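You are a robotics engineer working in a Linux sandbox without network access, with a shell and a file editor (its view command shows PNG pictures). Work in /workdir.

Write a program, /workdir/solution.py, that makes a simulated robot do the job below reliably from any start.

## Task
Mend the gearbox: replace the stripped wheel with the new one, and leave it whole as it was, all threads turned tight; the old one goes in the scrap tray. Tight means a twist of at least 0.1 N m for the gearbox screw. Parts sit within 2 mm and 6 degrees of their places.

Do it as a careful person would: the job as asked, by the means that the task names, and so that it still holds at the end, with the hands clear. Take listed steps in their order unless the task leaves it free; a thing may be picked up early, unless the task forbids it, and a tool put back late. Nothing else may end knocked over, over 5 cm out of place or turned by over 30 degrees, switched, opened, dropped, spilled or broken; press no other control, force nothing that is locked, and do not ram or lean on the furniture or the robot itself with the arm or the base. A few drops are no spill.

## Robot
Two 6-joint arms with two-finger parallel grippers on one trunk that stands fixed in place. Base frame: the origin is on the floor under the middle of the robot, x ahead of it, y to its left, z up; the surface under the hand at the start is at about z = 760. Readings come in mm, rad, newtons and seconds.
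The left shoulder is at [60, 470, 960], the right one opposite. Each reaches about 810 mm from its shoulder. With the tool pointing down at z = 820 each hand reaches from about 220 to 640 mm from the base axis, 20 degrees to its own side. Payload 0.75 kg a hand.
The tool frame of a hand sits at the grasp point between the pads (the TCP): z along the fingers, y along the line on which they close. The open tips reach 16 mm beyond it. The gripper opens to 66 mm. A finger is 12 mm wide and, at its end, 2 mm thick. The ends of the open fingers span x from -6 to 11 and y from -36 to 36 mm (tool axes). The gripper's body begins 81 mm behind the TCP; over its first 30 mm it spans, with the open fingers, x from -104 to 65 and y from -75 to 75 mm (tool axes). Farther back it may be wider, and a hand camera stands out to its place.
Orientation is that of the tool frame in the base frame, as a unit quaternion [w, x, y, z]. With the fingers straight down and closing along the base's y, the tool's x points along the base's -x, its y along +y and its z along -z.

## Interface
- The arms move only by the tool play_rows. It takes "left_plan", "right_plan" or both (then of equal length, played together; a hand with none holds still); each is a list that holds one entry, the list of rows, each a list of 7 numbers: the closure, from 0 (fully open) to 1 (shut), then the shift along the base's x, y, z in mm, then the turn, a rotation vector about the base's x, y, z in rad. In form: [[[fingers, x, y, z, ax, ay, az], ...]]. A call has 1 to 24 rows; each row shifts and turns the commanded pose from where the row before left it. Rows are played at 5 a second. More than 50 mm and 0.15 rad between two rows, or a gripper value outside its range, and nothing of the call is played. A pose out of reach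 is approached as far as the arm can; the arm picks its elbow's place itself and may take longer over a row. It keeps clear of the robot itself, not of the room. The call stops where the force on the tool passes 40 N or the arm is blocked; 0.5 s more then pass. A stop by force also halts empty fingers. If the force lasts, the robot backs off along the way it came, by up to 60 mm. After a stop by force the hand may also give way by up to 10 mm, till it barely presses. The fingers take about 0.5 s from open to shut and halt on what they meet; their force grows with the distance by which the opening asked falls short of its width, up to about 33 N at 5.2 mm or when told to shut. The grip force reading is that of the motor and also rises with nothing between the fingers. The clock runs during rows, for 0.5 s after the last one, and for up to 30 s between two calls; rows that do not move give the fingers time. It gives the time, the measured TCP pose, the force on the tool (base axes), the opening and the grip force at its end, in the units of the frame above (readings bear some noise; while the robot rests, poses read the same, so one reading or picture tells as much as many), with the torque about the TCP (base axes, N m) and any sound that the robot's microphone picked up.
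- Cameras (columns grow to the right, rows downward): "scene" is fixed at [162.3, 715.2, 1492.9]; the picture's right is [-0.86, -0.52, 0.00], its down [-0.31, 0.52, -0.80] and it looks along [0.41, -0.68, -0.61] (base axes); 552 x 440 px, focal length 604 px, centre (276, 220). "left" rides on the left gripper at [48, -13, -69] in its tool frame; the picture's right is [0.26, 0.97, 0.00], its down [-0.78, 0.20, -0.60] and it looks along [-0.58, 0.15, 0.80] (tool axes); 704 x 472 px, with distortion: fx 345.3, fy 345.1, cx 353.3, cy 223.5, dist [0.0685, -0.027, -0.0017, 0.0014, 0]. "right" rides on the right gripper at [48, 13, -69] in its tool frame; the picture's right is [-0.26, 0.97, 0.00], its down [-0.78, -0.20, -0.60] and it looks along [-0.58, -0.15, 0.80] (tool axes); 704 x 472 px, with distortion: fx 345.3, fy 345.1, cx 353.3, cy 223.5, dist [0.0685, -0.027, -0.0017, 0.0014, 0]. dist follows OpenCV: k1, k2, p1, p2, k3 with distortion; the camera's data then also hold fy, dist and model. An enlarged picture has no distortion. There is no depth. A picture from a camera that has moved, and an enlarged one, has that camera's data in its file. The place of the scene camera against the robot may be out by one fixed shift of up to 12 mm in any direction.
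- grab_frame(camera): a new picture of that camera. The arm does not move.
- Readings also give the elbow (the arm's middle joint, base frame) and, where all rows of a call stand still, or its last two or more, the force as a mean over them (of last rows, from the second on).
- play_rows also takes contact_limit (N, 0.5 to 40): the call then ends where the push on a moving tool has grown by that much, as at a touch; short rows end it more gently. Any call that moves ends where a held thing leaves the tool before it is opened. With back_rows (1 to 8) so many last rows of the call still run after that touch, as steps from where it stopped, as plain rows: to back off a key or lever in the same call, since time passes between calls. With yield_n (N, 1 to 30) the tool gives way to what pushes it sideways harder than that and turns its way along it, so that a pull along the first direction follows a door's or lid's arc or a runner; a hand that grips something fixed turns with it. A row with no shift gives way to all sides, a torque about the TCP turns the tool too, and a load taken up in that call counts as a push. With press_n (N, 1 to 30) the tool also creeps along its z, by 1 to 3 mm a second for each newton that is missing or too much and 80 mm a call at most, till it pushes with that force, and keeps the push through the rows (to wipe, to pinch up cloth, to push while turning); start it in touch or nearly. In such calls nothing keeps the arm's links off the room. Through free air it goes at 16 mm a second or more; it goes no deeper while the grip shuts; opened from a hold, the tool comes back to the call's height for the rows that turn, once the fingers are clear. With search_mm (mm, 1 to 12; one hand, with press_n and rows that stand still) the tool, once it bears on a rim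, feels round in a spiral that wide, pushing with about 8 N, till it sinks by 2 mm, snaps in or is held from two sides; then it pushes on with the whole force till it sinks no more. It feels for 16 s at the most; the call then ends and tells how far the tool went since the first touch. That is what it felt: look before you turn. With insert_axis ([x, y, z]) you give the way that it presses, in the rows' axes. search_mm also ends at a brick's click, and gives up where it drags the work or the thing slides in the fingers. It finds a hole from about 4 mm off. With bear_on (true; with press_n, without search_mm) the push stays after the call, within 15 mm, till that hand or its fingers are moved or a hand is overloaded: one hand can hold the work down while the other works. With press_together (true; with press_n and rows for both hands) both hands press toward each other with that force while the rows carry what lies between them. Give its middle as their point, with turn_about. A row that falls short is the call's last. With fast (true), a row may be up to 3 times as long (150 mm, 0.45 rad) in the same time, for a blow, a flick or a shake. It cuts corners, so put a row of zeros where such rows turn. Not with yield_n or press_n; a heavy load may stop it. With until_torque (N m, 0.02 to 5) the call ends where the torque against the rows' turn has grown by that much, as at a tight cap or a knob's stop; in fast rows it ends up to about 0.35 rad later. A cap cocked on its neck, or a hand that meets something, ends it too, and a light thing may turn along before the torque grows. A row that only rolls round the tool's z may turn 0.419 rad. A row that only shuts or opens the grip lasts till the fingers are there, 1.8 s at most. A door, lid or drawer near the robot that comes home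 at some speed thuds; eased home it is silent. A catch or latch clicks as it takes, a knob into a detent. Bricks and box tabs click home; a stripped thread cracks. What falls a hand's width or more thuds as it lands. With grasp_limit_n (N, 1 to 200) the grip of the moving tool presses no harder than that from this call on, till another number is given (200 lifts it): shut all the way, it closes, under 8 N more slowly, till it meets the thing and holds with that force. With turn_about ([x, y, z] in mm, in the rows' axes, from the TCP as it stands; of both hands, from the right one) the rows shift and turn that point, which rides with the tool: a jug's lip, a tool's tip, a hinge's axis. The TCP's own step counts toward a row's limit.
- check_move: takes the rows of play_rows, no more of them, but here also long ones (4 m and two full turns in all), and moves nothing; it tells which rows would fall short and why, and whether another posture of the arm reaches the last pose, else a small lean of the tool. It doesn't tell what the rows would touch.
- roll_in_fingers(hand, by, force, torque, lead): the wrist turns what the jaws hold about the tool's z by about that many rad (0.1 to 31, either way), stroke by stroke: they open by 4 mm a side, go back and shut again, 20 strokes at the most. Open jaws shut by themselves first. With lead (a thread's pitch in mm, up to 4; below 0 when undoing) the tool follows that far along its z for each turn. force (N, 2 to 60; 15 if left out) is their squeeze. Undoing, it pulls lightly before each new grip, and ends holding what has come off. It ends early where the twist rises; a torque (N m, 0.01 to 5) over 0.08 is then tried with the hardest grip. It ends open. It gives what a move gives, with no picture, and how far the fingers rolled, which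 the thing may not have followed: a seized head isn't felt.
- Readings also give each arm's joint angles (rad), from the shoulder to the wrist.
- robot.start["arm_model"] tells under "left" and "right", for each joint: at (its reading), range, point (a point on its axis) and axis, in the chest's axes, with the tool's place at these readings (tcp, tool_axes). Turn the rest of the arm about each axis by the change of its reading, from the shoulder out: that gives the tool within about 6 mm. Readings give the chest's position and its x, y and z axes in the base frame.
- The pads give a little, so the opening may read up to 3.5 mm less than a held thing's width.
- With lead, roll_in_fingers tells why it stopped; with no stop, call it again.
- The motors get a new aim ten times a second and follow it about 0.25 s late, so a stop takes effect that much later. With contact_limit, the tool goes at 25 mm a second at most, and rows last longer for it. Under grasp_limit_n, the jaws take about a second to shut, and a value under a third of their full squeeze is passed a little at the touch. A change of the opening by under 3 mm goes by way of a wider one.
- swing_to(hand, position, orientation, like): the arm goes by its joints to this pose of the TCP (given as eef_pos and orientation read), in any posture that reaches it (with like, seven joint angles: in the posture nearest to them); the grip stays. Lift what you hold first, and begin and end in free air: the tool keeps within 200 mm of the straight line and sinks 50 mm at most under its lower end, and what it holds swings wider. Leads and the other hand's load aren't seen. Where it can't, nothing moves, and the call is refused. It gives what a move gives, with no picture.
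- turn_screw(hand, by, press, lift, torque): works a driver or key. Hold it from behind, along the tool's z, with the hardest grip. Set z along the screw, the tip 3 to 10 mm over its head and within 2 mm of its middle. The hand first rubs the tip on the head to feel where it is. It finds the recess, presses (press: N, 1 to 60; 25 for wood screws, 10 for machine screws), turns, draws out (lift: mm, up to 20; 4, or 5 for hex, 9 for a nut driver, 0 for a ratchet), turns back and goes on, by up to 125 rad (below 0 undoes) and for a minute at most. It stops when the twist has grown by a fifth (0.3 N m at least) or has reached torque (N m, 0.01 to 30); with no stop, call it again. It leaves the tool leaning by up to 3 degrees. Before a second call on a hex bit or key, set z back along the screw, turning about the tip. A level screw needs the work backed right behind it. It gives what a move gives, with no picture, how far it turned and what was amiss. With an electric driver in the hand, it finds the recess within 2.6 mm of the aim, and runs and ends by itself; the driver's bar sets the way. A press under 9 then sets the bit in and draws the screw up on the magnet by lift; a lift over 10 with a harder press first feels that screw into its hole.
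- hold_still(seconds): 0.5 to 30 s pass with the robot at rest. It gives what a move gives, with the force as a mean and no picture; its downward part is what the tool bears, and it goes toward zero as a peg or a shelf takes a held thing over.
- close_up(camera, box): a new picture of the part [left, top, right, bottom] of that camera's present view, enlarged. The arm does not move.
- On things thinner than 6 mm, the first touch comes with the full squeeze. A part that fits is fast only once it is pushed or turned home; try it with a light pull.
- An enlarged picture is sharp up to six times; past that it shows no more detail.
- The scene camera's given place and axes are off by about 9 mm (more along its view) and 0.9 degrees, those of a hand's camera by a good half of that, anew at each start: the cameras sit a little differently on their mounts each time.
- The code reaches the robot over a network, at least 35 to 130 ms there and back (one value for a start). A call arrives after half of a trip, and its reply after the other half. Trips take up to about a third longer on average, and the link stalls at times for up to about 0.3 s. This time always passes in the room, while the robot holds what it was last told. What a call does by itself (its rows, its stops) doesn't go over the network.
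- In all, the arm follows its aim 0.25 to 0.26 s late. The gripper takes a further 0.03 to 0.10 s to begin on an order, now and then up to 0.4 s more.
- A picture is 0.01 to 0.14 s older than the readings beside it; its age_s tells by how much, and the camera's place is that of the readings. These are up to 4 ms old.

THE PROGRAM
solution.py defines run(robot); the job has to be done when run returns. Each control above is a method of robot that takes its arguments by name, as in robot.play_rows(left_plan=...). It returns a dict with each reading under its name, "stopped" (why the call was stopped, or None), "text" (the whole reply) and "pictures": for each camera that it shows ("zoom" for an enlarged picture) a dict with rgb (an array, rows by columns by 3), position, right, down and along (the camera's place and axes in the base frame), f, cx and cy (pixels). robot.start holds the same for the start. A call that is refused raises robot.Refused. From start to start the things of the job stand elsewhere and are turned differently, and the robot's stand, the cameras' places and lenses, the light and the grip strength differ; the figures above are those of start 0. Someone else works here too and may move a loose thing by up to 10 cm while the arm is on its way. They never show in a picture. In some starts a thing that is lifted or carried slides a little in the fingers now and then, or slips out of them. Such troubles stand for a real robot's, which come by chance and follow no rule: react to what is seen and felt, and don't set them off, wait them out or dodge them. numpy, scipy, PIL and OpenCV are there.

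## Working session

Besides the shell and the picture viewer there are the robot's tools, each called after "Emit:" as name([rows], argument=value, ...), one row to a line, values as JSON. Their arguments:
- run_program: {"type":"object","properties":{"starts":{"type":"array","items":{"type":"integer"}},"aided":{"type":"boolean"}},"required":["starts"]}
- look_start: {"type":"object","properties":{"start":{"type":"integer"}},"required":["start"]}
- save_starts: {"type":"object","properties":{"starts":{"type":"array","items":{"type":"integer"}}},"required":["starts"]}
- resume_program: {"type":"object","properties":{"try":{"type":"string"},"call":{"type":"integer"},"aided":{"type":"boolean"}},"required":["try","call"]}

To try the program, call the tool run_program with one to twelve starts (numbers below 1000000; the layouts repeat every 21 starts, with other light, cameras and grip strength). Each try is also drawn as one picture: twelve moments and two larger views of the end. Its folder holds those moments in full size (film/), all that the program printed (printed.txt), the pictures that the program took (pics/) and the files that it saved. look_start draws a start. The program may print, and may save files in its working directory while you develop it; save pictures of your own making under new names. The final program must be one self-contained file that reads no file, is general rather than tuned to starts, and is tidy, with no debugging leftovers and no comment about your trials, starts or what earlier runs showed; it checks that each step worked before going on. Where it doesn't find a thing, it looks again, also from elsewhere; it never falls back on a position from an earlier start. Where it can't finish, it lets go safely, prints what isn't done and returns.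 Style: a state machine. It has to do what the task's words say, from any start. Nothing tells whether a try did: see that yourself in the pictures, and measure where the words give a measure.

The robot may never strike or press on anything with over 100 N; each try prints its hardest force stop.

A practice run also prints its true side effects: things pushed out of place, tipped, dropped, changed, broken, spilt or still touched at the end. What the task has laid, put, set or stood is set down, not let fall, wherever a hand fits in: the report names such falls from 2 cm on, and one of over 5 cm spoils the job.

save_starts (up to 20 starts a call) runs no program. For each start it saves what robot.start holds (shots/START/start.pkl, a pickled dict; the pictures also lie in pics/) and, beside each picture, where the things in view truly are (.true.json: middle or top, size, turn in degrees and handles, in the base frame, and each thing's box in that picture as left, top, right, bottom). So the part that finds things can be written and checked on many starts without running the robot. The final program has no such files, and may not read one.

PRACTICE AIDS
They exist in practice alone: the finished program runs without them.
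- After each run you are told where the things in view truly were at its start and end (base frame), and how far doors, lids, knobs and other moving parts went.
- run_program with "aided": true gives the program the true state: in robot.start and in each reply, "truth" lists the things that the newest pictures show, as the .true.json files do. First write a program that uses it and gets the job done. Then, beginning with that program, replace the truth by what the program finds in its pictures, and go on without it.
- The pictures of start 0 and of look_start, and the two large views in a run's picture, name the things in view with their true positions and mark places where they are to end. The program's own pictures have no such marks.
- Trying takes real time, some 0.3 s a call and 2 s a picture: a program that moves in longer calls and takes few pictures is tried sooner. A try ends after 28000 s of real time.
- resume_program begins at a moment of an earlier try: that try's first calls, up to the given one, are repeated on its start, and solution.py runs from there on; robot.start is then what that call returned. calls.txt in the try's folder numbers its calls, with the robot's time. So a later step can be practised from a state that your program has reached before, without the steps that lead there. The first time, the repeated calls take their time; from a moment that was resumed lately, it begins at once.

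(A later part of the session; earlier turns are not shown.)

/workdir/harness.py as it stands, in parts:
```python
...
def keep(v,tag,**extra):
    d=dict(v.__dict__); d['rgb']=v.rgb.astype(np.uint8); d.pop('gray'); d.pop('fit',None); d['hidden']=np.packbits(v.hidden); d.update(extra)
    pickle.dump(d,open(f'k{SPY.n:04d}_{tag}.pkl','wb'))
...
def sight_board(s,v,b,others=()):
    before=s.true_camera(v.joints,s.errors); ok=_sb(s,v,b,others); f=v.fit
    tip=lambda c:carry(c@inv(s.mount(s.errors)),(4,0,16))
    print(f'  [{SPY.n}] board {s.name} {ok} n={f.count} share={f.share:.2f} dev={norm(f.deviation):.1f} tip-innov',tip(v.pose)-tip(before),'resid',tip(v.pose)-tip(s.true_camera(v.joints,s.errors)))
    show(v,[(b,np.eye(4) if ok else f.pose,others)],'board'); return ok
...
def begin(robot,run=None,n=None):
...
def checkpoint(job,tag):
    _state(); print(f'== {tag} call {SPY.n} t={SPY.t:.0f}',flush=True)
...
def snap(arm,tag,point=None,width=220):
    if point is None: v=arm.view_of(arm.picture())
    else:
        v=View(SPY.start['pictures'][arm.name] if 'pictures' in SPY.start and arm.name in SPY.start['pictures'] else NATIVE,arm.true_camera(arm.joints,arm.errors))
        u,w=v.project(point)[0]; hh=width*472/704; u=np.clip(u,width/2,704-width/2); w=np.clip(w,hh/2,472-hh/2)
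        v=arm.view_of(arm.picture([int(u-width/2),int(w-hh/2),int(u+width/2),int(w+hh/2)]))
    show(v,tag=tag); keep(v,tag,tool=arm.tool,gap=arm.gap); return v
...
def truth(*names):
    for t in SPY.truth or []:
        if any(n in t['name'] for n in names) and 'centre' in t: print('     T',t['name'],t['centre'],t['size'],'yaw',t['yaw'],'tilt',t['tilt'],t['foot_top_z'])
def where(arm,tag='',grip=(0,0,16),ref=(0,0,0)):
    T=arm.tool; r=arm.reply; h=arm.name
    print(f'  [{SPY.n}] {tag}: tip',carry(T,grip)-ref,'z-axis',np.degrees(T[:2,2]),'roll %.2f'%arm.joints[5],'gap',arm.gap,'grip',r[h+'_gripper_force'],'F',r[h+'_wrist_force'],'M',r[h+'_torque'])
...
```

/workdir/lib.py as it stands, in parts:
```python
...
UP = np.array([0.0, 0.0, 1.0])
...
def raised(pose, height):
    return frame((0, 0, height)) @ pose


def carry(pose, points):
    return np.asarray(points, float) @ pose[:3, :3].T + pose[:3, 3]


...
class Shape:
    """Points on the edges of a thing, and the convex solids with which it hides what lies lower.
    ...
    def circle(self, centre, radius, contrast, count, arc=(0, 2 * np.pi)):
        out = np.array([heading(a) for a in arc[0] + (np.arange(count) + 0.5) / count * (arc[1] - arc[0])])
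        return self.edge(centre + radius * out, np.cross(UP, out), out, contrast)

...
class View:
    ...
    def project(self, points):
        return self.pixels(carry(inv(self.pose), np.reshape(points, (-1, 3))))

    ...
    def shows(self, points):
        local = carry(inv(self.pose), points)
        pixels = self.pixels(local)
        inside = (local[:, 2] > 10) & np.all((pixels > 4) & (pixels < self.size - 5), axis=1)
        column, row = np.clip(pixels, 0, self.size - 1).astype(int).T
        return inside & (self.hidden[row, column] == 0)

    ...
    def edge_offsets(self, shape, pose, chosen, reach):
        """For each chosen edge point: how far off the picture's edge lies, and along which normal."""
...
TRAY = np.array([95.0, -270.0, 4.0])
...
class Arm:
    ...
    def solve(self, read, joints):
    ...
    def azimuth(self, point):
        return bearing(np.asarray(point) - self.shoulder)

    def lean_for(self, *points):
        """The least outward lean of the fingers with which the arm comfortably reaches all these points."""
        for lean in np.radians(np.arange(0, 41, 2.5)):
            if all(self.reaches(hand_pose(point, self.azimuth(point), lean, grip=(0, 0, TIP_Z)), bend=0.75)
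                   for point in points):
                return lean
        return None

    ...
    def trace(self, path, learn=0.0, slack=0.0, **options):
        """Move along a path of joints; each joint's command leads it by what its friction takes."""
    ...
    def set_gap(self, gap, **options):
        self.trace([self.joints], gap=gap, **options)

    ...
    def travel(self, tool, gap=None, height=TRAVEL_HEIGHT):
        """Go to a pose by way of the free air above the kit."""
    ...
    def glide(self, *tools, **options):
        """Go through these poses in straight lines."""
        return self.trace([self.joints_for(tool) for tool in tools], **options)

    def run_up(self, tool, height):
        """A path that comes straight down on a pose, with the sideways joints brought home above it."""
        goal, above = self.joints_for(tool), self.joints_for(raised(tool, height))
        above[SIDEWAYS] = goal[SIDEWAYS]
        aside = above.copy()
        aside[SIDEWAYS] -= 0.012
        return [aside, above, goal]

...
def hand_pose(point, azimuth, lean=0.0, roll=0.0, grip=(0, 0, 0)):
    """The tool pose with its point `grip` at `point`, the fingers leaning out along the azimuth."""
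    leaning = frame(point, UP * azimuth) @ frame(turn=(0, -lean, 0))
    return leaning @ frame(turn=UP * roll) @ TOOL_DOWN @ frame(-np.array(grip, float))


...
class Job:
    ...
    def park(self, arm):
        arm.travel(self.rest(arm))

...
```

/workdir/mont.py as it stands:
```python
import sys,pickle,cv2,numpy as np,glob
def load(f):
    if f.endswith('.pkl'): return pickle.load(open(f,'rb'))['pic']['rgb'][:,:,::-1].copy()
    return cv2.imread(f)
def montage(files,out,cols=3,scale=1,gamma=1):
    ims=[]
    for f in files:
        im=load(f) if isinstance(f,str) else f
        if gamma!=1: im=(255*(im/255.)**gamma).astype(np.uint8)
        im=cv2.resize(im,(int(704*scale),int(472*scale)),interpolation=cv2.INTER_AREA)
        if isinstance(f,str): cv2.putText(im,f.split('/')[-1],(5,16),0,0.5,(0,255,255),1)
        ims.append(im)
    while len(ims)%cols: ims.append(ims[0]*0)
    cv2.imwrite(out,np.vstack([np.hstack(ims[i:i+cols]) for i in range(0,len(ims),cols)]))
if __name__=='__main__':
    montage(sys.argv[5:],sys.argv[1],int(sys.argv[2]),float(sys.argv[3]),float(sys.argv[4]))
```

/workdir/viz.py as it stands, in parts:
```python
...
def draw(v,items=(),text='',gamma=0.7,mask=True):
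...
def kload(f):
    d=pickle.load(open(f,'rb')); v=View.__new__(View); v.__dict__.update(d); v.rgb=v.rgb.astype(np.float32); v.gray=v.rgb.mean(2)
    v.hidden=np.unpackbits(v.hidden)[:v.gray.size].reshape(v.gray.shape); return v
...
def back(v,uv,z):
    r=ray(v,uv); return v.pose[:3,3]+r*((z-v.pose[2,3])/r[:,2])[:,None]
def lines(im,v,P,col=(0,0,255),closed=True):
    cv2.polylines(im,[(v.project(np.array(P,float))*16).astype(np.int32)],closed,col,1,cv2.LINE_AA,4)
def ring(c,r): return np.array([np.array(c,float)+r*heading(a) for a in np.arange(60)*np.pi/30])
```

Emit:
resume_program(try="030_start0", call=152, aided=true)

```text
start 0: the program ran to its end; ended at 439 s after 39 calls; force stops 0; side effects: none; picture: runs/031_start0/film.png
truly, at the start (base frame, mm): wheel middle [479.0, 178.0, 786.0], turned 69.0 degrees; gearbox cover middle [405.0, -10.0, 824.0], turned -125.0 degrees; gearbox screw middle [437.0, 35.0, 812.0], turned -90.0 degrees; gearbox screw middle [374.0, -55.0, 812.0], turned -90.0 degrees; scrap top [500.0, -280.0, 776.0], turned -90.0 degrees; yellow stubby screwdriver middle [375.0, -261.0, 820.0], turned 96.0 degrees; spare wiper motor middle [423.0, -69.0, 802.0], turned -90.0 degrees; gearbox kit board middle [445.0, -30.0, 784.0], turned -90.0 degrees; scrap tray middle [500.0, -280.0, 785.0], turned -90.0 degrees; red motor switch middle [638.0, -260.0, 878.0], turned to 12.0 degrees (shut -12.0, open 12.0); black switch box middle [638.0, -260.0, 865.0], turned -90.0 degrees
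truly, at the end (base frame, mm): wheel middle [479.0, 178.0, 786.0], turned 69.0 degrees; brass thrust ring middle [404.0, -10.0, 817.0], turned -90.0 degrees; gearbox cover middle [386.0, 128.0, 789.0], turned -117.0 degrees; gearbox screw middle [411.0, 178.0, 779.0], turned -68.0 degrees; gearbox screw middle [360.0, 80.0, 779.0], turned -151.0 degrees; stripped wheel middle [405.0, -10.0, 800.0], turned -90.0 degrees; scrap top [500.0, -280.0, 776.0], turned -90.0 degrees; spare wiper motor middle [423.0, -69.0, 802.0], turned -90.0 degrees; gearbox kit board middle [445.0, -30.0, 784.0], turned -90.0 degrees; yellow stubby screwdriver middle [375.0, -261.0, 820.0], turned 96.0 degrees; red battery lead middle [693.0, -100.0, 880.0]; scrap tray middle [500.0, -280.0, 785.0], turned -90.0 degrees; black switch box middle [638.0, -260.0, 865.0], turned -90.0 degrees; red motor switch middle [638.0, -260.0, 878.0], turned to 12.0 degrees (shut -12.0, open 12.0); red crocodile clip middle [759.0, -128.0, 963.0], turned -85.0 degrees; red supply lead middle [650.0, -400.0, 861.0]
truly, parts that move: red motor switch turns from -12 (shut) to 12 (open) degrees: 12 at the start, 12 to 12 on the way, 12 at the end; yellow pointer turns from 0 (shut) to 140 (open) degrees: 97 at the start, 97 to 97 on the way, 97 at the end
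79.0, 178.0, 786.0], 'size': [73.0, 73.0, 28.0], 'yaw': 69.0, 'tilt': 0, 'foot_top_z': [772.0, 800.0]}
{'name': 'brass thrust ring', 'centre': [404.0, -10.0, 817.0], 'size': [29.0, 29.0, 5.0], 'yaw': -90.0, 'tilt': 0, 'foot_top_z': [814.0, 819.0]}
{'name': 'gearbox cover', 'centre': [386.0, 128.0, 789.0], 'size': [127.0, 90.0, 35.0], 'yaw': -117.0, 'tilt': 0, 'foot_top_z': [772.0, 807.0]}
{'name': 'gearbox screw', 'centre': [411.0, 178.0, 779.0], 'size': [11.0, 11.0, 15.0], 'yaw': -68.0, 'tilt': 0, 'foot_top_z': [772.0, 787.0]}
{'name': 'gearbox screw', 'centre': [360.0, 80.0, 779.0], 'size': [11.0, 11.0, 15.0], 'yaw': -151.0, 'tilt': 0, 'foot_top_z': [772.0, 787.0]}
{'name': 'stripped wheel', 'centre': [405.0, -10.0, 800.0], 'size': [73.0, 73.0, 28.0], 'yaw': -90.0, 'tilt': 0, 'foot_top_z': [786.0, 814.0]}
{'name': 'spare wiper motor', 'centre': [423.0, -69.0, 802.0], 'size': [229.0, 128.0, 61.0], 'yaw': -90.0, 'tilt': 0, 'foot_top_z': [771.0, 833.0]}
{'name': 'gearbox kit board', 'centre': [445.0, -30.0, 784.0], 'size': [640.0, 260.0, 48.0], 'yaw': -90.0, 'tilt': 0, 'foot_top_z': [760.0, 808.0]}
{'name': 'red battery lead', 'centre': [693.0, -100.0, 880.0], 'corners': [[759.0, -102.0, 963.0], [740.0, -48.0, 880.0], [636.0, -148.0, 857.0], [638.0, -221.0, 863.0]], 'top_z': 963.0}
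{'name': 'black switch box', 'centre': [638.0, -260.0, 865.0], 'size': [70.0, 32.0, 20.0], 'yaw': -90.0, 'tilt': 0, 'foot_top_z': [855.0, 875.0]}
{'name': 'red motor switch', 'centre': [638.0, -260.0, 878.0], 'handles': [[638.0, -261.0, 881.0]], 'moves': 'turns', 'axis': [1.0, 0.0, 0.0], 'pivot': [638.0, -260.0, 876.0], 'now': 12.0, 'shut_open': [-12.0, 12.0]}
{'name': 'red crocodile clip', 'centre': [759.0, -128.0, 963.0], 'size': [44.0, 12.0, 10.0], 'yaw': -85.0, 'tilt': 0, 'foot_top_z': [958.0, 968.0]}
{'name': 'red supply lead', 'centre': [650.0, -400.0, 861.0], 'corners': [[701.0, -471.0, 873.0], [638.0, -299.0, 863.0], [638.0, -299.0, 863.0], [665.0, -463.0, 865.0]], 'top_z': 874.0}
{'name': 'lead battery', 'centre': [793.0, -131.0, 908.0], 'size': [68.0, 91.0, 107.0], 'yaw': -85.0, 'tilt': 0, 'foot_top_z': [855.0, 962.0]}
{'name': 'gearbox leaflet', 'centre': [724.0, 256.0, 893.0], 'size': [420.0, 193.0, 265.0], 'yaw': -91.0, 'tilt': 0, 'foot_top_z': [760.0, 1025.0]}
{'name': 'black test lead', 'centre': [669.0, -493.0, 871.0], 'corners': [[725.0, -531.0, 891.0], [728.0, -438.0, 894.0], [626.0, -437.0, 857.0], [629.0, -554.0, 856.0]], 'top_z': 897.0}
END calls 191 t 438.0
```

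```bash
cd /workdir; head -40 runs/031_start0/printed.txt | cut -c1-220; ls runs/031_start0/*.jpg; python3 mont.py v/m.png 2 1 0.8 $(ls runs/031_start0/v*_inz*.jpg | head -6)
```

```text
7.499999999999999
  [155] : tip [ 2.35 -4.44 90.17] z-axis [ 4.46 -5.73] roll -0.03 gap 39.7 grip 0.1 F [2.3, -2.3, 3.7] M [0.09, 0.11, 0.05]
  [156] : tip [ 1.55 -3.7  57.96] z-axis [ 4.35 -6.05] roll -0.04 gap 39.7 grip 0.0 F [1.3, -2.2, 2.9] M [0.12, 0.06, -0.09]
  [157] : tip [ 1.47 -3.49 58.59] z-axis [ 4.17 -5.79] roll -0.04 gap 27.1 grip 33.1 F [-4.0, 4.8, 0.3] M [0.17, 0.06, -0.1]
  [159] : tip [ 4.21 -5.08 71.9 ] z-axis [ 4.48 -5.81] roll -0.03 gap 27.1 grip 33.4 F [-0.5, -0.3, -1.3] M [0.06, 0.11, -0.1]
     T gearbox cover [407.0, -12.0, 839.0] [127.0, 90.0, 35.0] yaw -124.0 tilt 0 [821.0, 857.0]
     T gearbox screw [438.0, 34.0, 828.0] [11.0, 11.0, 15.0] yaw -76.0 tilt 0 [820.0, 835.0]
     T gearbox screw [375.0, -57.0, 827.0] [11.0, 11.0, 15.0] yaw -158.0 tilt 0 [820.0, 835.0]
  [161] : tip [ 2.76 -3.52 95.72] z-axis [ 3.92 -5.11] roll -0.03 gap 27.1 grip 33.8 F [-0.5, -0.5, -4.7] M [-0.03, -0.11, 0.01]
     T gearbox cover [405.0, -10.0, 863.0] [127.0, 90.0, 35.0] yaw -124.0 tilt 1 [844.0, 882.0]
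     T gearbox screw [436.0, 36.0, 852.0] [11.0, 11.0, 15.0] yaw -76.0 tilt 1 [844.0, 860.0]
     T gearbox screw [373.0, -55.0, 851.0] [11.0, 11.0, 15.0] yaw -158.0 tilt 1 [843.0, 858.0]
== lifted call 162 t=405
  [163] : tip [-18.18 136.48  39.72] z-axis [ 5.46 -5.54] roll -0.04 gap 26.9 grip 32.6 F [1.3, -2.0, 2.3] M [0.09, 0.02, 0.03]
  [165] : tip [-17.65 136.02  22.92] z-axis [ 5.44 -5.52] roll -0.04 gap 26.9 grip 33.3 F [0.8, -1.1, 2.5] M [0.12, 0.06, 0.02]
     T gearbox cover [386.0, 128.0, 789.0] [127.0, 90.0, 35.0] yaw -117.0 tilt 0 [772.0, 807.0]
     T gearbox screw [411.0, 178.0, 779.0] [11.0, 11.0, 15.0] yaw -68.0 tilt 0 [772.0, 787.0]
     T gearbox screw [360.0, 80.0, 779.0] [11.0, 11.0, 15.0] yaw -151.0 tilt 0 [772.0, 787.0]
== cover off call 169 t=411
  [172] board left True n=103 share=0.99 dev=0.8 tip-innov [-0.43 -0.15  0.21] resid [-0.15 -0.16  0.15]
  [177] board left True n=108 share=0.98 dev=1.0 tip-innov [0.06 0.4  0.19] resid [0.05 0.29 0.16]
  [183] board left True n=128 share=0.93 dev=1.0 tip-innov [-0.41  0.45  0.1 ] resid [-0.26  0.35  0.14]
  [189] board left True n=67 share=1.00 dev=0.9 tip-innov [-0.52 -0.24  0.06] resid [-0.37 -0.22  0.07]
{'name': 'wheel', 'centre': [479.0, 178.0, 786.0], 'size': [73.0, 73.0, 28.0], 'yaw': 69.0, 'tilt': 0, 'foot_top_z': [772.0, 800.0]}
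{'name': 'brass thrust ring', 'centre': [404.0, -10.0, 817.0], 'size': [29.0, 29.0, 5.0], 'yaw': -90.0, 'tilt': 0, 'foot_top_z': [814.0, 819.0]}
{'name': 'gearbox cover', 'centre': [386.0, 128.0, 789.0], 'size': [127.0, 90.0, 35.0], 'yaw': -117.0, 'tilt': 0, 'foot_top_z': [772.0, 807.0]}
{'name': 'gearbox screw', 'centre': [411.0, 178.0, 779.0], 'size': [11.0, 11.0, 15.0], 'yaw': -68.0, 'tilt': 0, 'foot_top_z': [772.0, 787.0]}
{'name': 'gearbox screw', 'centre': [360.0, 80.0, 779.0], 'size': [11.0, 11.0, 15.0], 'yaw': -151.0, 'tilt': 0, 'foot_top_z': [772.0, 787.0]}
{'name': 'stripped wheel', 'centre': [405.0, -10.0, 800.0], 'size': [73.0, 73.0, 28.0], 'yaw': -90.0, 'tilt': 0, 'foot_top_z': [786.0, 814.0]}
{'name': 'spare wiper motor', 'centre': [423.0, -69.0, 802.0], 'size': [229.0, 128.0, 61.0], 'yaw': -90.0, 'tilt': 0, 'foot_top_z': [771.0, 833.0]}
{'name': 'gearbox kit board', 'centre': [445.0, -30.0, 784.0], 'size': [640.0, 260.0, 48.0], 'yaw': -90.0, 'tilt': 0, 'foot_top_z': [760.0, 808.0]}
{'name': 'red battery lead', 'centre': [693.0, -100.0, 880.0], 'corners': [[759.0, -102.0, 963.0], [740.0, -48.0, 880.0], [636.0, -148.0, 857.0], [638.0, -221.0, 863.0]], 'top_z': 963.0}
{'name': 'black switch box', 'centre': [638.0, -260.0, 865.0], 'size': [70.0, 32.0, 20.0], 'yaw': -90.0, 'tilt': 0, 'foot_top_z': [855.0, 875.0]}
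{'name': 'red motor switch', 'centre': [638.0, -260.0, 878.0], 'handles': [[638.0, -261.0, 881.0]], 'moves': 'turns', 'axis': [1.0, 0.0, 0.0], 'pivot': [638.0, -260.0, 876.0], 'now': 12.0, 'shut_open': [-12.0, 12.0]}
{'name': 'red crocodile clip', 'centre': [759.0, -128.0, 963.0], 'size': [44.0, 12.0, 10.0], 'yaw': -85.0, 'tilt': 0, 'foot_top_z': [958.0, 968.0]}
{'name': 'red supply lead', 'centre': [650.0, -400.0, 861.0], 'corners': [[701.0, -471.0, 873.0], [638.0, -299.0, 863.0], [638.0, -299.0, 863.0], [665.0, -463.0, 865.0]], 'top_z': 874.0}
{'name': 'lead battery', 'centre': [793.0, -131.0, 908.0], 'size': [68.0, 91.0, 107.0], 'yaw': -85.0, 'tilt': 0, 'foot_top_z': [855.0, 962.0]}
{'name': 'gearbox leaflet', 'centre': [724.0, 256.0, 893.0], 'size': [420.0, 193.0, 265.0], 'yaw': -91.0, 'tilt': 0, 'foot_top_z': [760.0, 1025.0]}
{'name': 'black test lead', 'centre': [669.0, -493.0, 871.0], 'corners': [[725.0, -531.0, 891.0], [728.0, -438.0, 894.0], [626.0, -437.0, 857.0], [629.0, -554.0, 856.0]], 'top_z': 897.0}
END calls 191 t 438.0
runs/031_start0/v0155_k.jpg
runs/031_start0/v0158_k.jpg
runs/031_start0/v0160_k.jpg
runs/031_start0/v0162_k.jpg
runs/031_start0/v0164_k.jpg
runs/031_start0/v0166_k.jpg
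runs/031_start0/v0169_k.jpg
runs/031_start0/v0172_board.jpg
runs/031_start0/v0172_in.jpg
runs/031_start0/v0173_inz.jpg
runs/031_start0/v0174_inzz.jpg
runs/031_start0/v0177_board.jpg
runs/031_start0/v0177_in.jpg
runs/031_start0/v0178_inz.jpg
runs/031_start0/v0179_inzz.jpg
runs/031_start0/v0183_board.jpg
runs/031_start0/v0183_in.jpg
runs/031_start0/v0184_inz.jpg
runs/031_start0/v0185_inzz.jpg
runs/031_start0/v0189_board.jpg
runs/031_start0/v0189_in.jpg
runs/031_start0/v0190_inz.jpg
runs/031_start0/v0191_inzz.jpg
```

View /workdir/v/m.png

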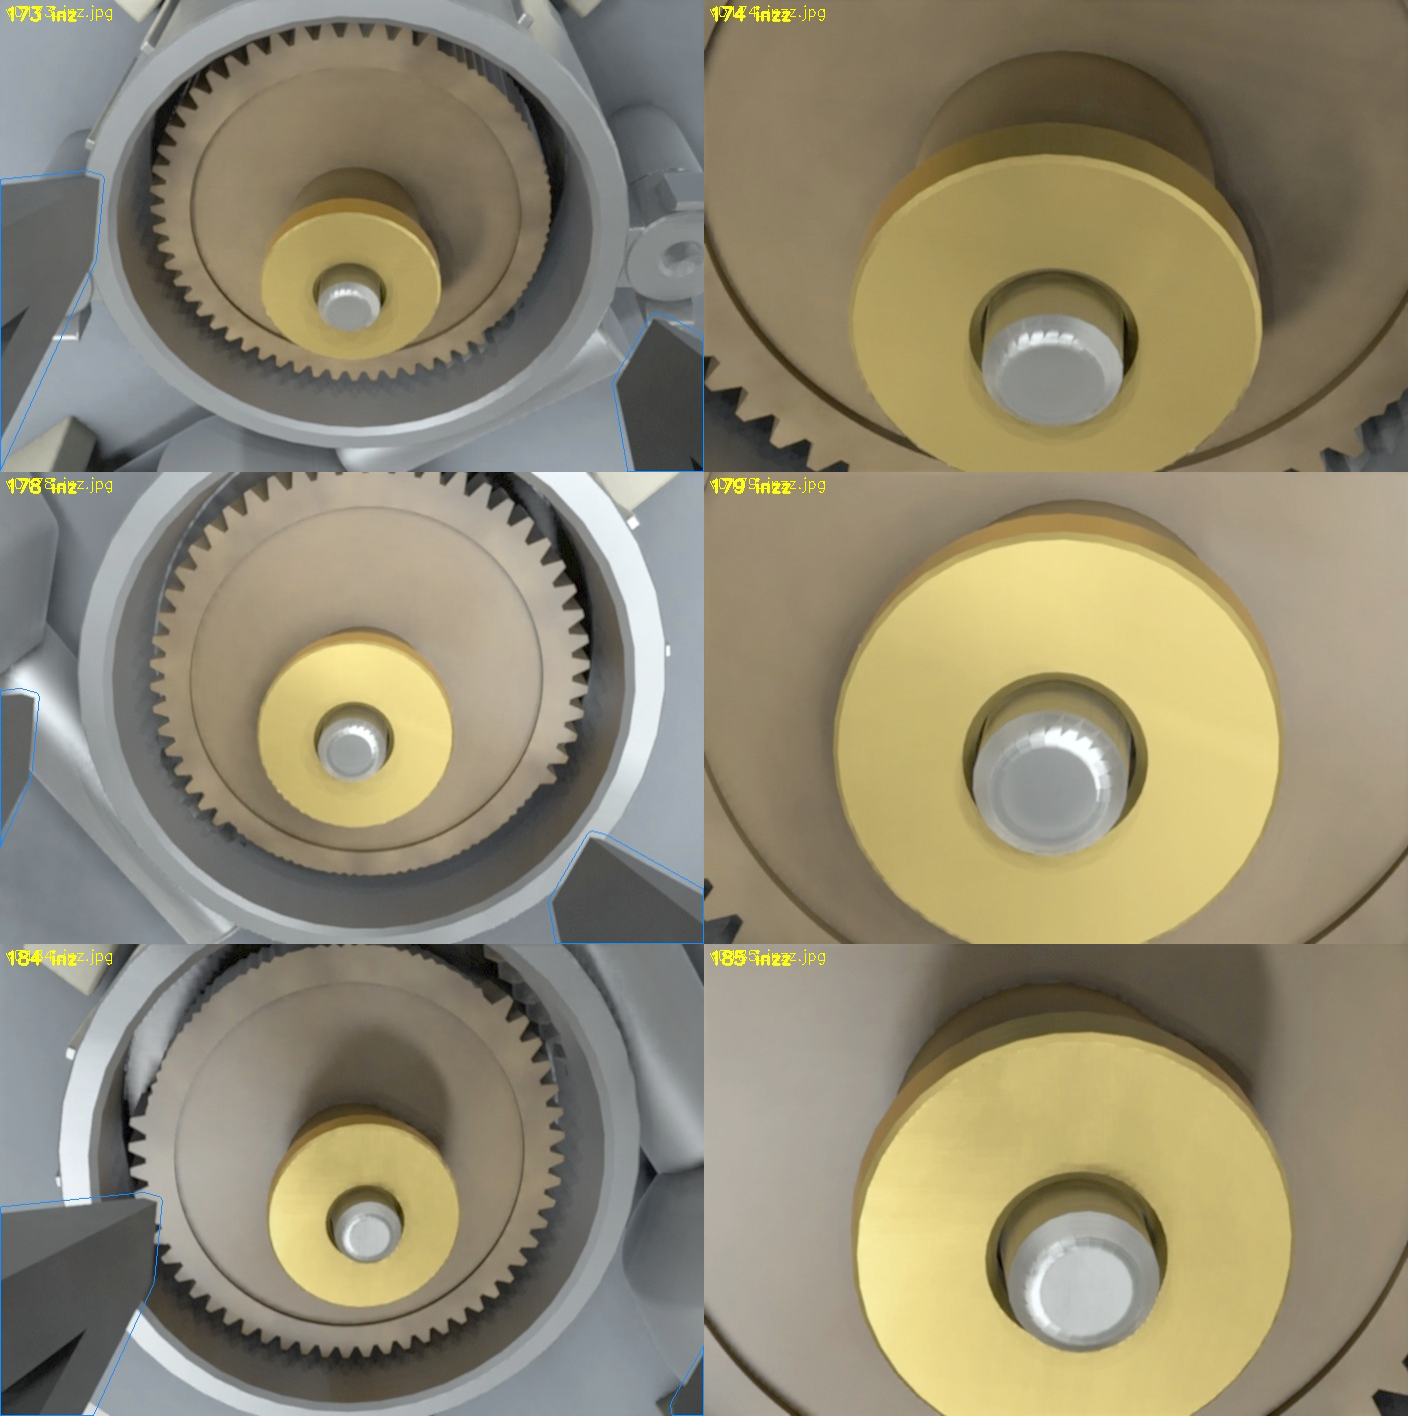

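```bash
cd /workdir; cat > meas.py <<'E'
from viz import *
import glob
def fit_circle(views,c,r,contrast=(0,0),arc=(0,2*np.pi),reaches=(6,4,3,2,1.5),fixz=False,n=120,verbose=True,name='',fixxy=False):
    p=np.r_[c,r].astype(float)
    for reach in reaches:
        A=[];b=[];W=[]
        for v in views:
            sh=Shape().circle(p[:3],p[3],contrast,n,arc); ch=v.shows(sh.points)
            if ch.sum()<3: continue
            z=np.sqrt(v.focal[0]/345)
            P,nn,off,w=v.edge_offsets(sh,np.eye(4),ch,reach*z)
            base=v.project(P); J=[]
            for d in (np.eye(3)[0],np.eye(3)[1],np.eye(3)[2],sh.out[ch]):
                J.append(((v.project(P+0.01*d)-base)*nn).sum(1)/0.01)
            A.append(np.array(J).T/z); b.append(off/z); W.append(w)
        A=np.vstack(A);b=np.concatenate(b);W=np.concatenate(W); d=np.zeros(4); left=b
        for wd in (reach/2,reach/3,reach/4,reach/4):
            g=W/(1+(left/wd)**2)**2
            d=np.linalg.solve(A.T*g@A+np.diag([1e6*fixxy+1e-3,1e6*fixxy+1e-3,1e6*fixz+1e-3,1e-3]),A.T*g@b); left=b-A@d
        p+=d
    if verbose: print(name,p,'inl %.2f'%np.mean(np.abs(left)<0.6),len(left))
    return p
E
cat > m1.py <<'E'
from meas import *
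Z=[kload(f) for f in sorted(glob.glob('runs/031_start0/k*_inz.pkl'))]; ZZ=[kload(f) for f in sorted(glob.glob('runs/031_start0/k*_inzz.pkl'))]
print(back(ZZ[0],[(1053-704,378)],54),back(ZZ[1],[(1050-704,790-472)],54),back(ZZ[2],[(1085-704,1290-944)],54))
print(back(ZZ[0],[(1053-704,378)],52),back(ZZ[1],[(1050-704,790-472)],52),back(ZZ[2],[(1085-704,1290-944)],52))
C=[]
for nm,c,r,V in(('ringtop',(-.7,0,47),14.3,ZZ),('ringtop2',(-.7,0,46.6),14.6,ZZ),('ringbore',(-.7,0,47),6,ZZ),('shafttop',(-.7,0,52),3,ZZ),('shaftch',(-.7,0,50),4.5,ZZ),('groove',(-.7,0,24),30,Z),('rimout',(-.7,0,38),45,Z),('rimin',(-.7,0,38),41.5,Z),('rimin2',(-.7,0,36),40,Z),('hubfoot',(-.7,0,24),12,ZZ)):
    C.append(fit_circle(V,c,r,name=nm))
ims=[]
for v in Z[:2]+ZZ[:2]:
    im=draw(v)
    for p in C: lines(im,v,ring(p[:3],p[3]))
    ims.append(im)
montage(ims,'v/m.png',2)
E
python3 m1.py
```

```text
[[-1.08  0.68 54.  ]] [[-1.4  -1.19 54.  ]] [[ 0.38  0.46 54.  ]]
[[ 0.07 -0.33 52.  ]] [[-0.84 -0.57 52.  ]] [[-0.08 -0.38 52.  ]]
ringtop [-0.38 -0.29 47.06 14.73] inl 0.48 403
ringtop2 [-0.39 -0.27 47.   14.74] inl 0.49 404
ringbore [-0.25 -0.39 47.49  6.2 ] inl 0.59 480
shafttop [-0.42 -0.43 51.87  3.24] inl 0.54 480
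shaftch [-0.81  0.17 51.19  4.23] inl 0.40 480
groove [-0.26 -0.26 26.9  30.11] inl 0.61 480
rimout [-1.84  1.48 40.78 43.8 ] inl 0.24 339
rimin [-0.33 -0.25 38.89 40.73] inl 0.51 417
rimin2 [-0.61 -0.3  38.59 40.62] inl 0.51 418
hubfoot [-0.58 -0.07 24.58 11.8 ] inl 0.25 480
```

View /workdir/v/m.png

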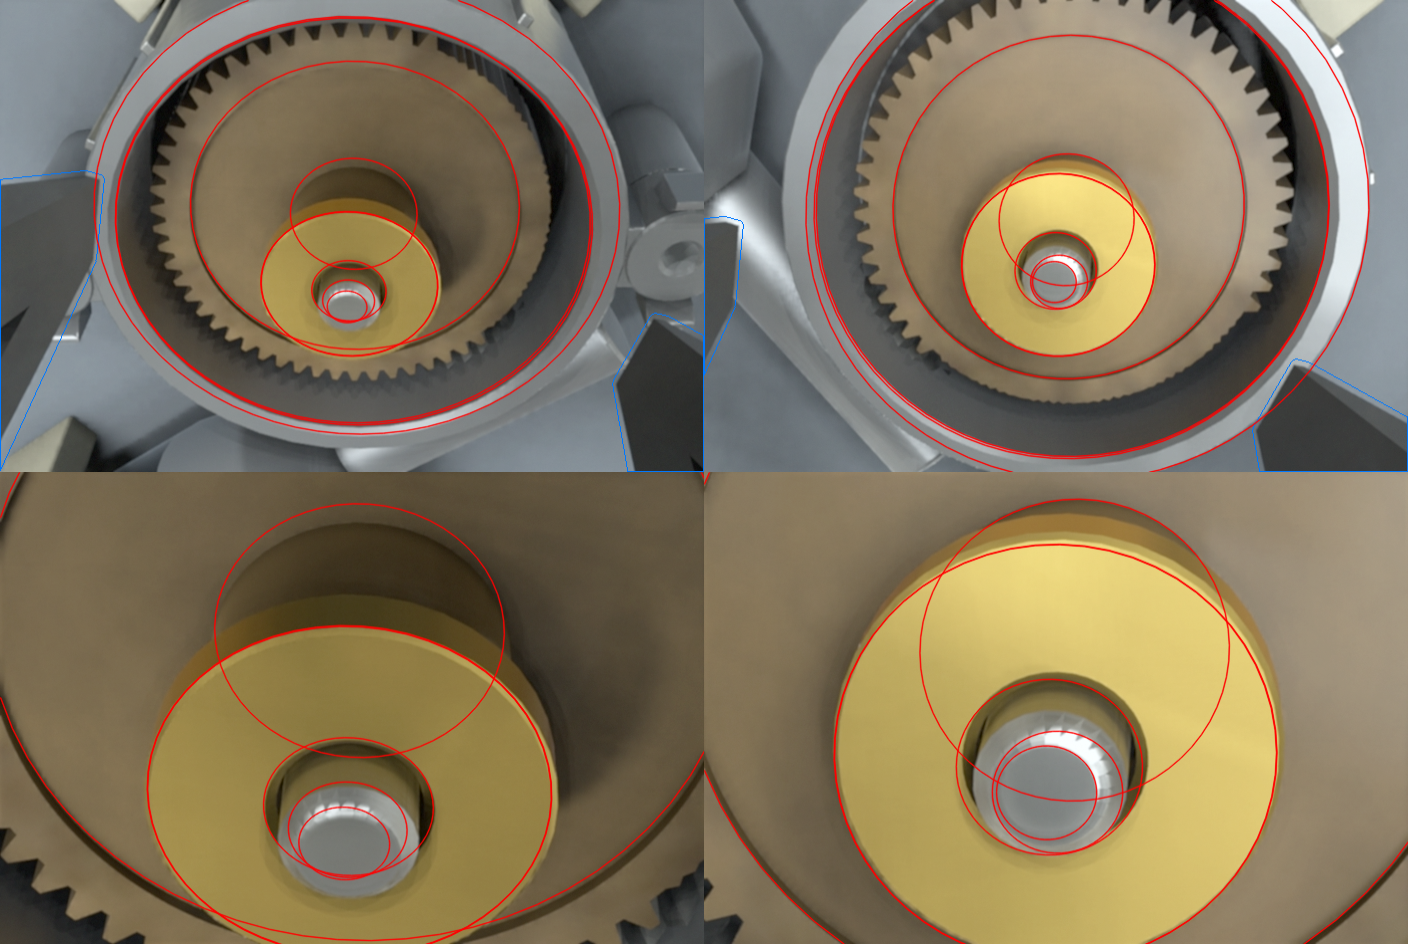

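```bash
cd /workdir; python3 mont.py v/m.png 2 1 0.8 runs/031_start0/v0155_k.jpg runs/031_start0/v0158_k.jpg runs/031_start0/v0162_k.jpg runs/031_start0/v0164_k.jpg runs/031_start0/v0169_k.jpg runs/031_start0/v0172_in.jpg
```

```text
(no output)
```

View /workdir/v/m.png

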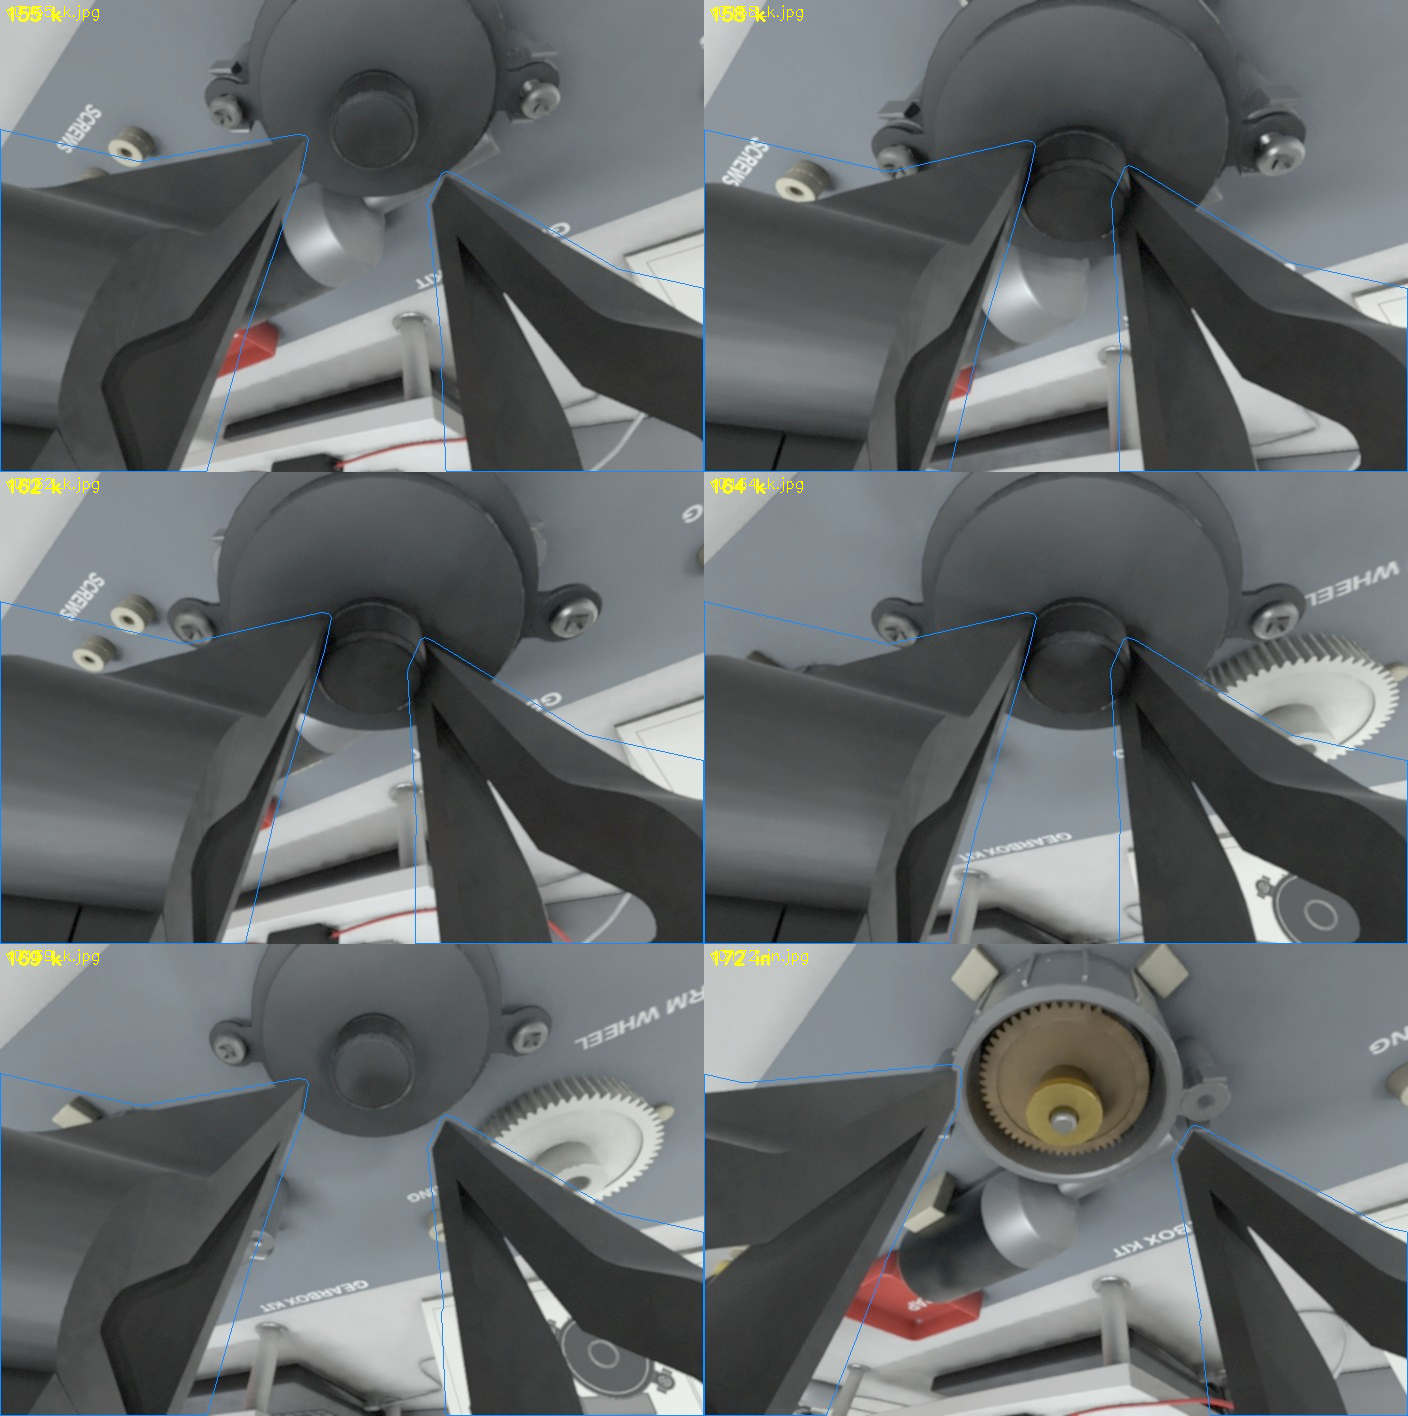

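```bash
cd /workdir; cat > solution.py <<'E'
import sys; sys.path.insert(0,'/workdir')
import harness
from harness import *
def at(a,P,z,lean,az=None): 
    P=np.r_[P[:2],0]; return hand_pose(P+UP*z,a.azimuth(P) if az is None else az,lean,grip=(3+6*lean,0,16))
def G(a): return (3+6*LEAN,0,16)
@guarded
def run(robot):
    global LEAN
    job=begin(robot,'031_start0',191)
    a=job.arms['left']; K=np.array([-0.35,-0.3,0]); LEAN=L=a.lean_for(K+UP*100)
    a.travel(at(a,K,75,L),gap=40,height=90); snap(a,'ring')
    a.trace(a.run_up(at(a,K,42.5,L),25),learn=0.5); where(a,'land',G(a)); a.set_gap(0); where(a,'shut',G(a)); snap(a,'ringheld')
    T=a.tool; a.glide(raised(T,10),raised(T,25)); where(a,'up',G(a)); snap(a,'ringheld'); snap(a,'ringheldz',carry(a.tool,G(a)),260); truth('ring','motor','stripped')
    P=np.array([-45,240,0])
    a.glide(at(a,P,67,L),at(a,P,20,L)); a.glide(at(a,P,0,L)); where(a,'down',G(a)); snap(a,'ringheld'); truth('ring'); a.set_gap(40); a.glide(at(a,P,30,L)); snap(a,'ring'); snap(a,'ringz',P,260); truth('ring')
    job.park(a); checkpoint(job,'ring off')
    a=job.arms['right']; LEAN=L=a.lean_for(K+UP*100)
    a.travel(at(a,K,95,L),gap=66); v=snap(a,'old'); a.sight_board(v,job.board); keep(v,'old'); snap(a,'oldz',K+UP*35,300)
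    a.glide(at(a,K,65,L),gap=36,learn=0.5)
    a.trace(a.run_up(at(a,K,29,L),25),learn=0.5); where(a,'land',G(a)); a.set_gap(0); where(a,'shut',G(a)); snap(a,'oldheld')
    T=a.tool
    for h in (12,25,38,60):
        a.glide(raised(T,h)); where(a,'up',G(a)); snap(a,'oldheld'); truth('stripped','motor')
    checkpoint(job,'old lifted')
    a.glide(at(a,(50,-135),92,L,np.pi/3),at(a,TRAY,92,L,np.pi/2)); snap(a,'oldheld'); a.glide(at(a,TRAY,40,L,np.pi/2)); a.glide(at(a,TRAY,18,L,np.pi/2)); where(a,'down',G(a),TRAY); snap(a,'oldheld'); truth('stripped')
    a.set_gap(36); a.glide(at(a,TRAY,90,L,np.pi/2)); snap(a,'tray'); truth('stripped')
    a.travel(at(a,K,95,L),gap=66); v=snap(a,'empty'); a.sight_board(v,job.board); keep(v,'empty'); snap(a,'emptyz',K+UP*35,300)
    job.park(a); checkpoint(job,'old out')
    a=job.arms['left']; LEAN=L=a.lean_for(K+UP*100); W=np.array([74.,188,0])
    for roll in (1.6,-1.6,0):
        a.travel(hand_pose(W+UP*80,a.azimuth(W),0,roll),gap=66,height=90); v=snap(a,'new'); a.sight_board(v,job.board); keep(v,'new'); snap(a,'newz',W+UP*20,280)
    a.glide(at(a,W,50,L),gap=36,learn=0.5)
    a.trace(a.run_up(at(a,W,15,L),25),learn=0.5); where(a,'land',G(a),W); a.set_gap(0); where(a,'shut',G(a),W); snap(a,'newheld')
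    T=a.tool; a.glide(raised(T,65)); snap(a,'newheld'); truth('wheel')
    a.glide(at(a,K,80,L)); snap(a,'newheld'); where(a,'over',G(a)); truth('wheel'); checkpoint(job,'new over')
    for z in (60,50,40,33,26):
        a.glide(at(a,K,z,L)); where(a,'z%d'%z,G(a)); snap(a,'newheld'); truth('wheel','motor')
    a.set_gap(36); a.glide(at(a,K,90,L)); snap(a,'newin'); snap(a,'newinz',K+UP*35,300); truth('wheel','motor')
E
```

```text
(no output)
```

Emit:
resume_program(try="031_start0", call=191, aided=true)

```text
start 0: the program ran to its end; ended at 450 s after 9 calls; force stops 0; side effects: gb ring is still touched; picture: runs/032_start0/film.png
truly, at the start (base frame, mm): wheel middle [479.0, 178.0, 786.0], turned 69.0 degrees; gearbox cover middle [405.0, -10.0, 824.0], turned -125.0 degrees; gearbox screw middle [437.0, 35.0, 812.0], turned -90.0 degrees; gearbox screw middle [374.0, -55.0, 812.0], turned -90.0 degrees; scrap top [500.0, -280.0, 776.0], turned -90.0 degrees; yellow stubby screwdriver middle [375.0, -261.0, 820.0], turned 96.0 degrees; spare wiper motor middle [423.0, -69.0, 802.0], turned -90.0 degrees; gearbox kit board middle [445.0, -30.0, 784.0], turned -90.0 degrees; scrap tray middle [500.0, -280.0, 785.0], turned -90.0 degrees; red motor switch middle [638.0, -260.0, 878.0], turned to 12.0 degrees (shut -12.0, open 12.0); black switch box middle [638.0, -260.0, 865.0], turned -90.0 degrees
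truly, at the end (base frame, mm): wheel middle [479.0, 178.0, 786.0], turned 69.0 degrees; brass thrust ring middle [406.0, -10.0, 838.0], turned -90.0 degrees; gearbox cover middle [386.0, 129.0, 789.0], turned -117.0 degrees; gearbox screw middle [410.0, 178.0, 779.0], turned -74.0 degrees; gearbox screw middle [361.0, 80.0, 779.0], turned -152.0 degrees; stripped wheel middle [405.0, -10.0, 800.0], turned -91.0 degrees; scrap top [500.0, -280.0, 776.0], turned -90.0 degrees; spare wiper motor middle [423.0, -69.0, 802.0], turned -90.0 degrees; gearbox kit board middle [445.0, -30.0, 784.0], turned -90.0 degrees; yellow stubby screwdriver middle [375.0, -261.0, 820.0], turned 96.0 degrees; scrap tray middle [500.0, -280.0, 785.0], turned -90.0 degrees; red battery lead middle [693.0, -100.0, 880.0]; black switch box middle [638.0, -260.0, 865.0], turned -90.0 degrees; red motor switch middle [638.0, -260.0, 878.0], turned to 12.0 degrees (shut -12.0, open 12.0); red crocodile clip middle [759.0, -128.0, 963.0], turned -85.0 degrees; red supply lead middle [650.0, -400.0, 861.0]
truly, parts that move: red motor switch turns from -12 (shut) to 12 (open) degrees: 12 at the start, 12 to 12 on the way, 12 at the end
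  [195] land: tip [ 1.46  0.12 43.12] z-axis [ 4.39 -5.71] roll -0.04 gap 39.5 grip 0.1 F [2.2, -2.7, 3.7] M [0.13, -0.02, -0.01]
  [196] shut: tip [ 1.02 -0.76 46.02] z-axis [ 4.19 -5.58] roll -0.04 gap 28.8 grip 33.6 F [-12.0, 15.2, -0.5] M [-0.06, -0.12, 0.07]
  [198] up: tip [ 1.2  -0.81 62.58] z-axis [ 3.84 -4.91] roll -0.04 gap 28.8 grip 32.8 F [-1.2, 0.6, -6.1] M [-0.1, 0.01, 0.03]
     T brass thrust ring [406.0, -10.0, 838.0] [29.0, 29.0, 5.0] yaw -90.0 tilt 1 [835.0, 841.0]
     T stripped wheel [405.0, -10.0, 800.0] [73.0, 73.0, 28.0] yaw -91.0 tilt 0 [786.0, 814.0]
     T spare wiper motor [423.0, -69.0, 802.0] [229.0, 128.0, 61.0] yaw -90.0 tilt 0 [771.0, 833.0]
Traceback (most recent call last):
  File "/workdir/harness.py", line 69, in run
    try: f(robot)
         ~^^^^^^^
  File "solution.py", line 14, in run
    T=a.tool; a.glide(raised(T,10),raised(T,25)); where(a,'up',G(a)); snap(a,'ringheld'); snap(a,'ringheldz',carry(a.tool,G(a)),260); truth('ring','motor','stripped')
                                                                                                                                      ~~~~~^^^^^^^^^^^^^^^^^^^^^^^^^^^
  File "/workdir/harness.py", line 83, in truth
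    if any(n in t['name'] for n in names) and 'centre' in t: print('     T',t['name'],t['centre'],t['size'],'yaw',t['yaw'],'tilt',t['tilt'],t['foot_top_z'])
                                                                                                  ~^^^^^^^^
KeyError: 'size'
END calls 200 t 450.2
```

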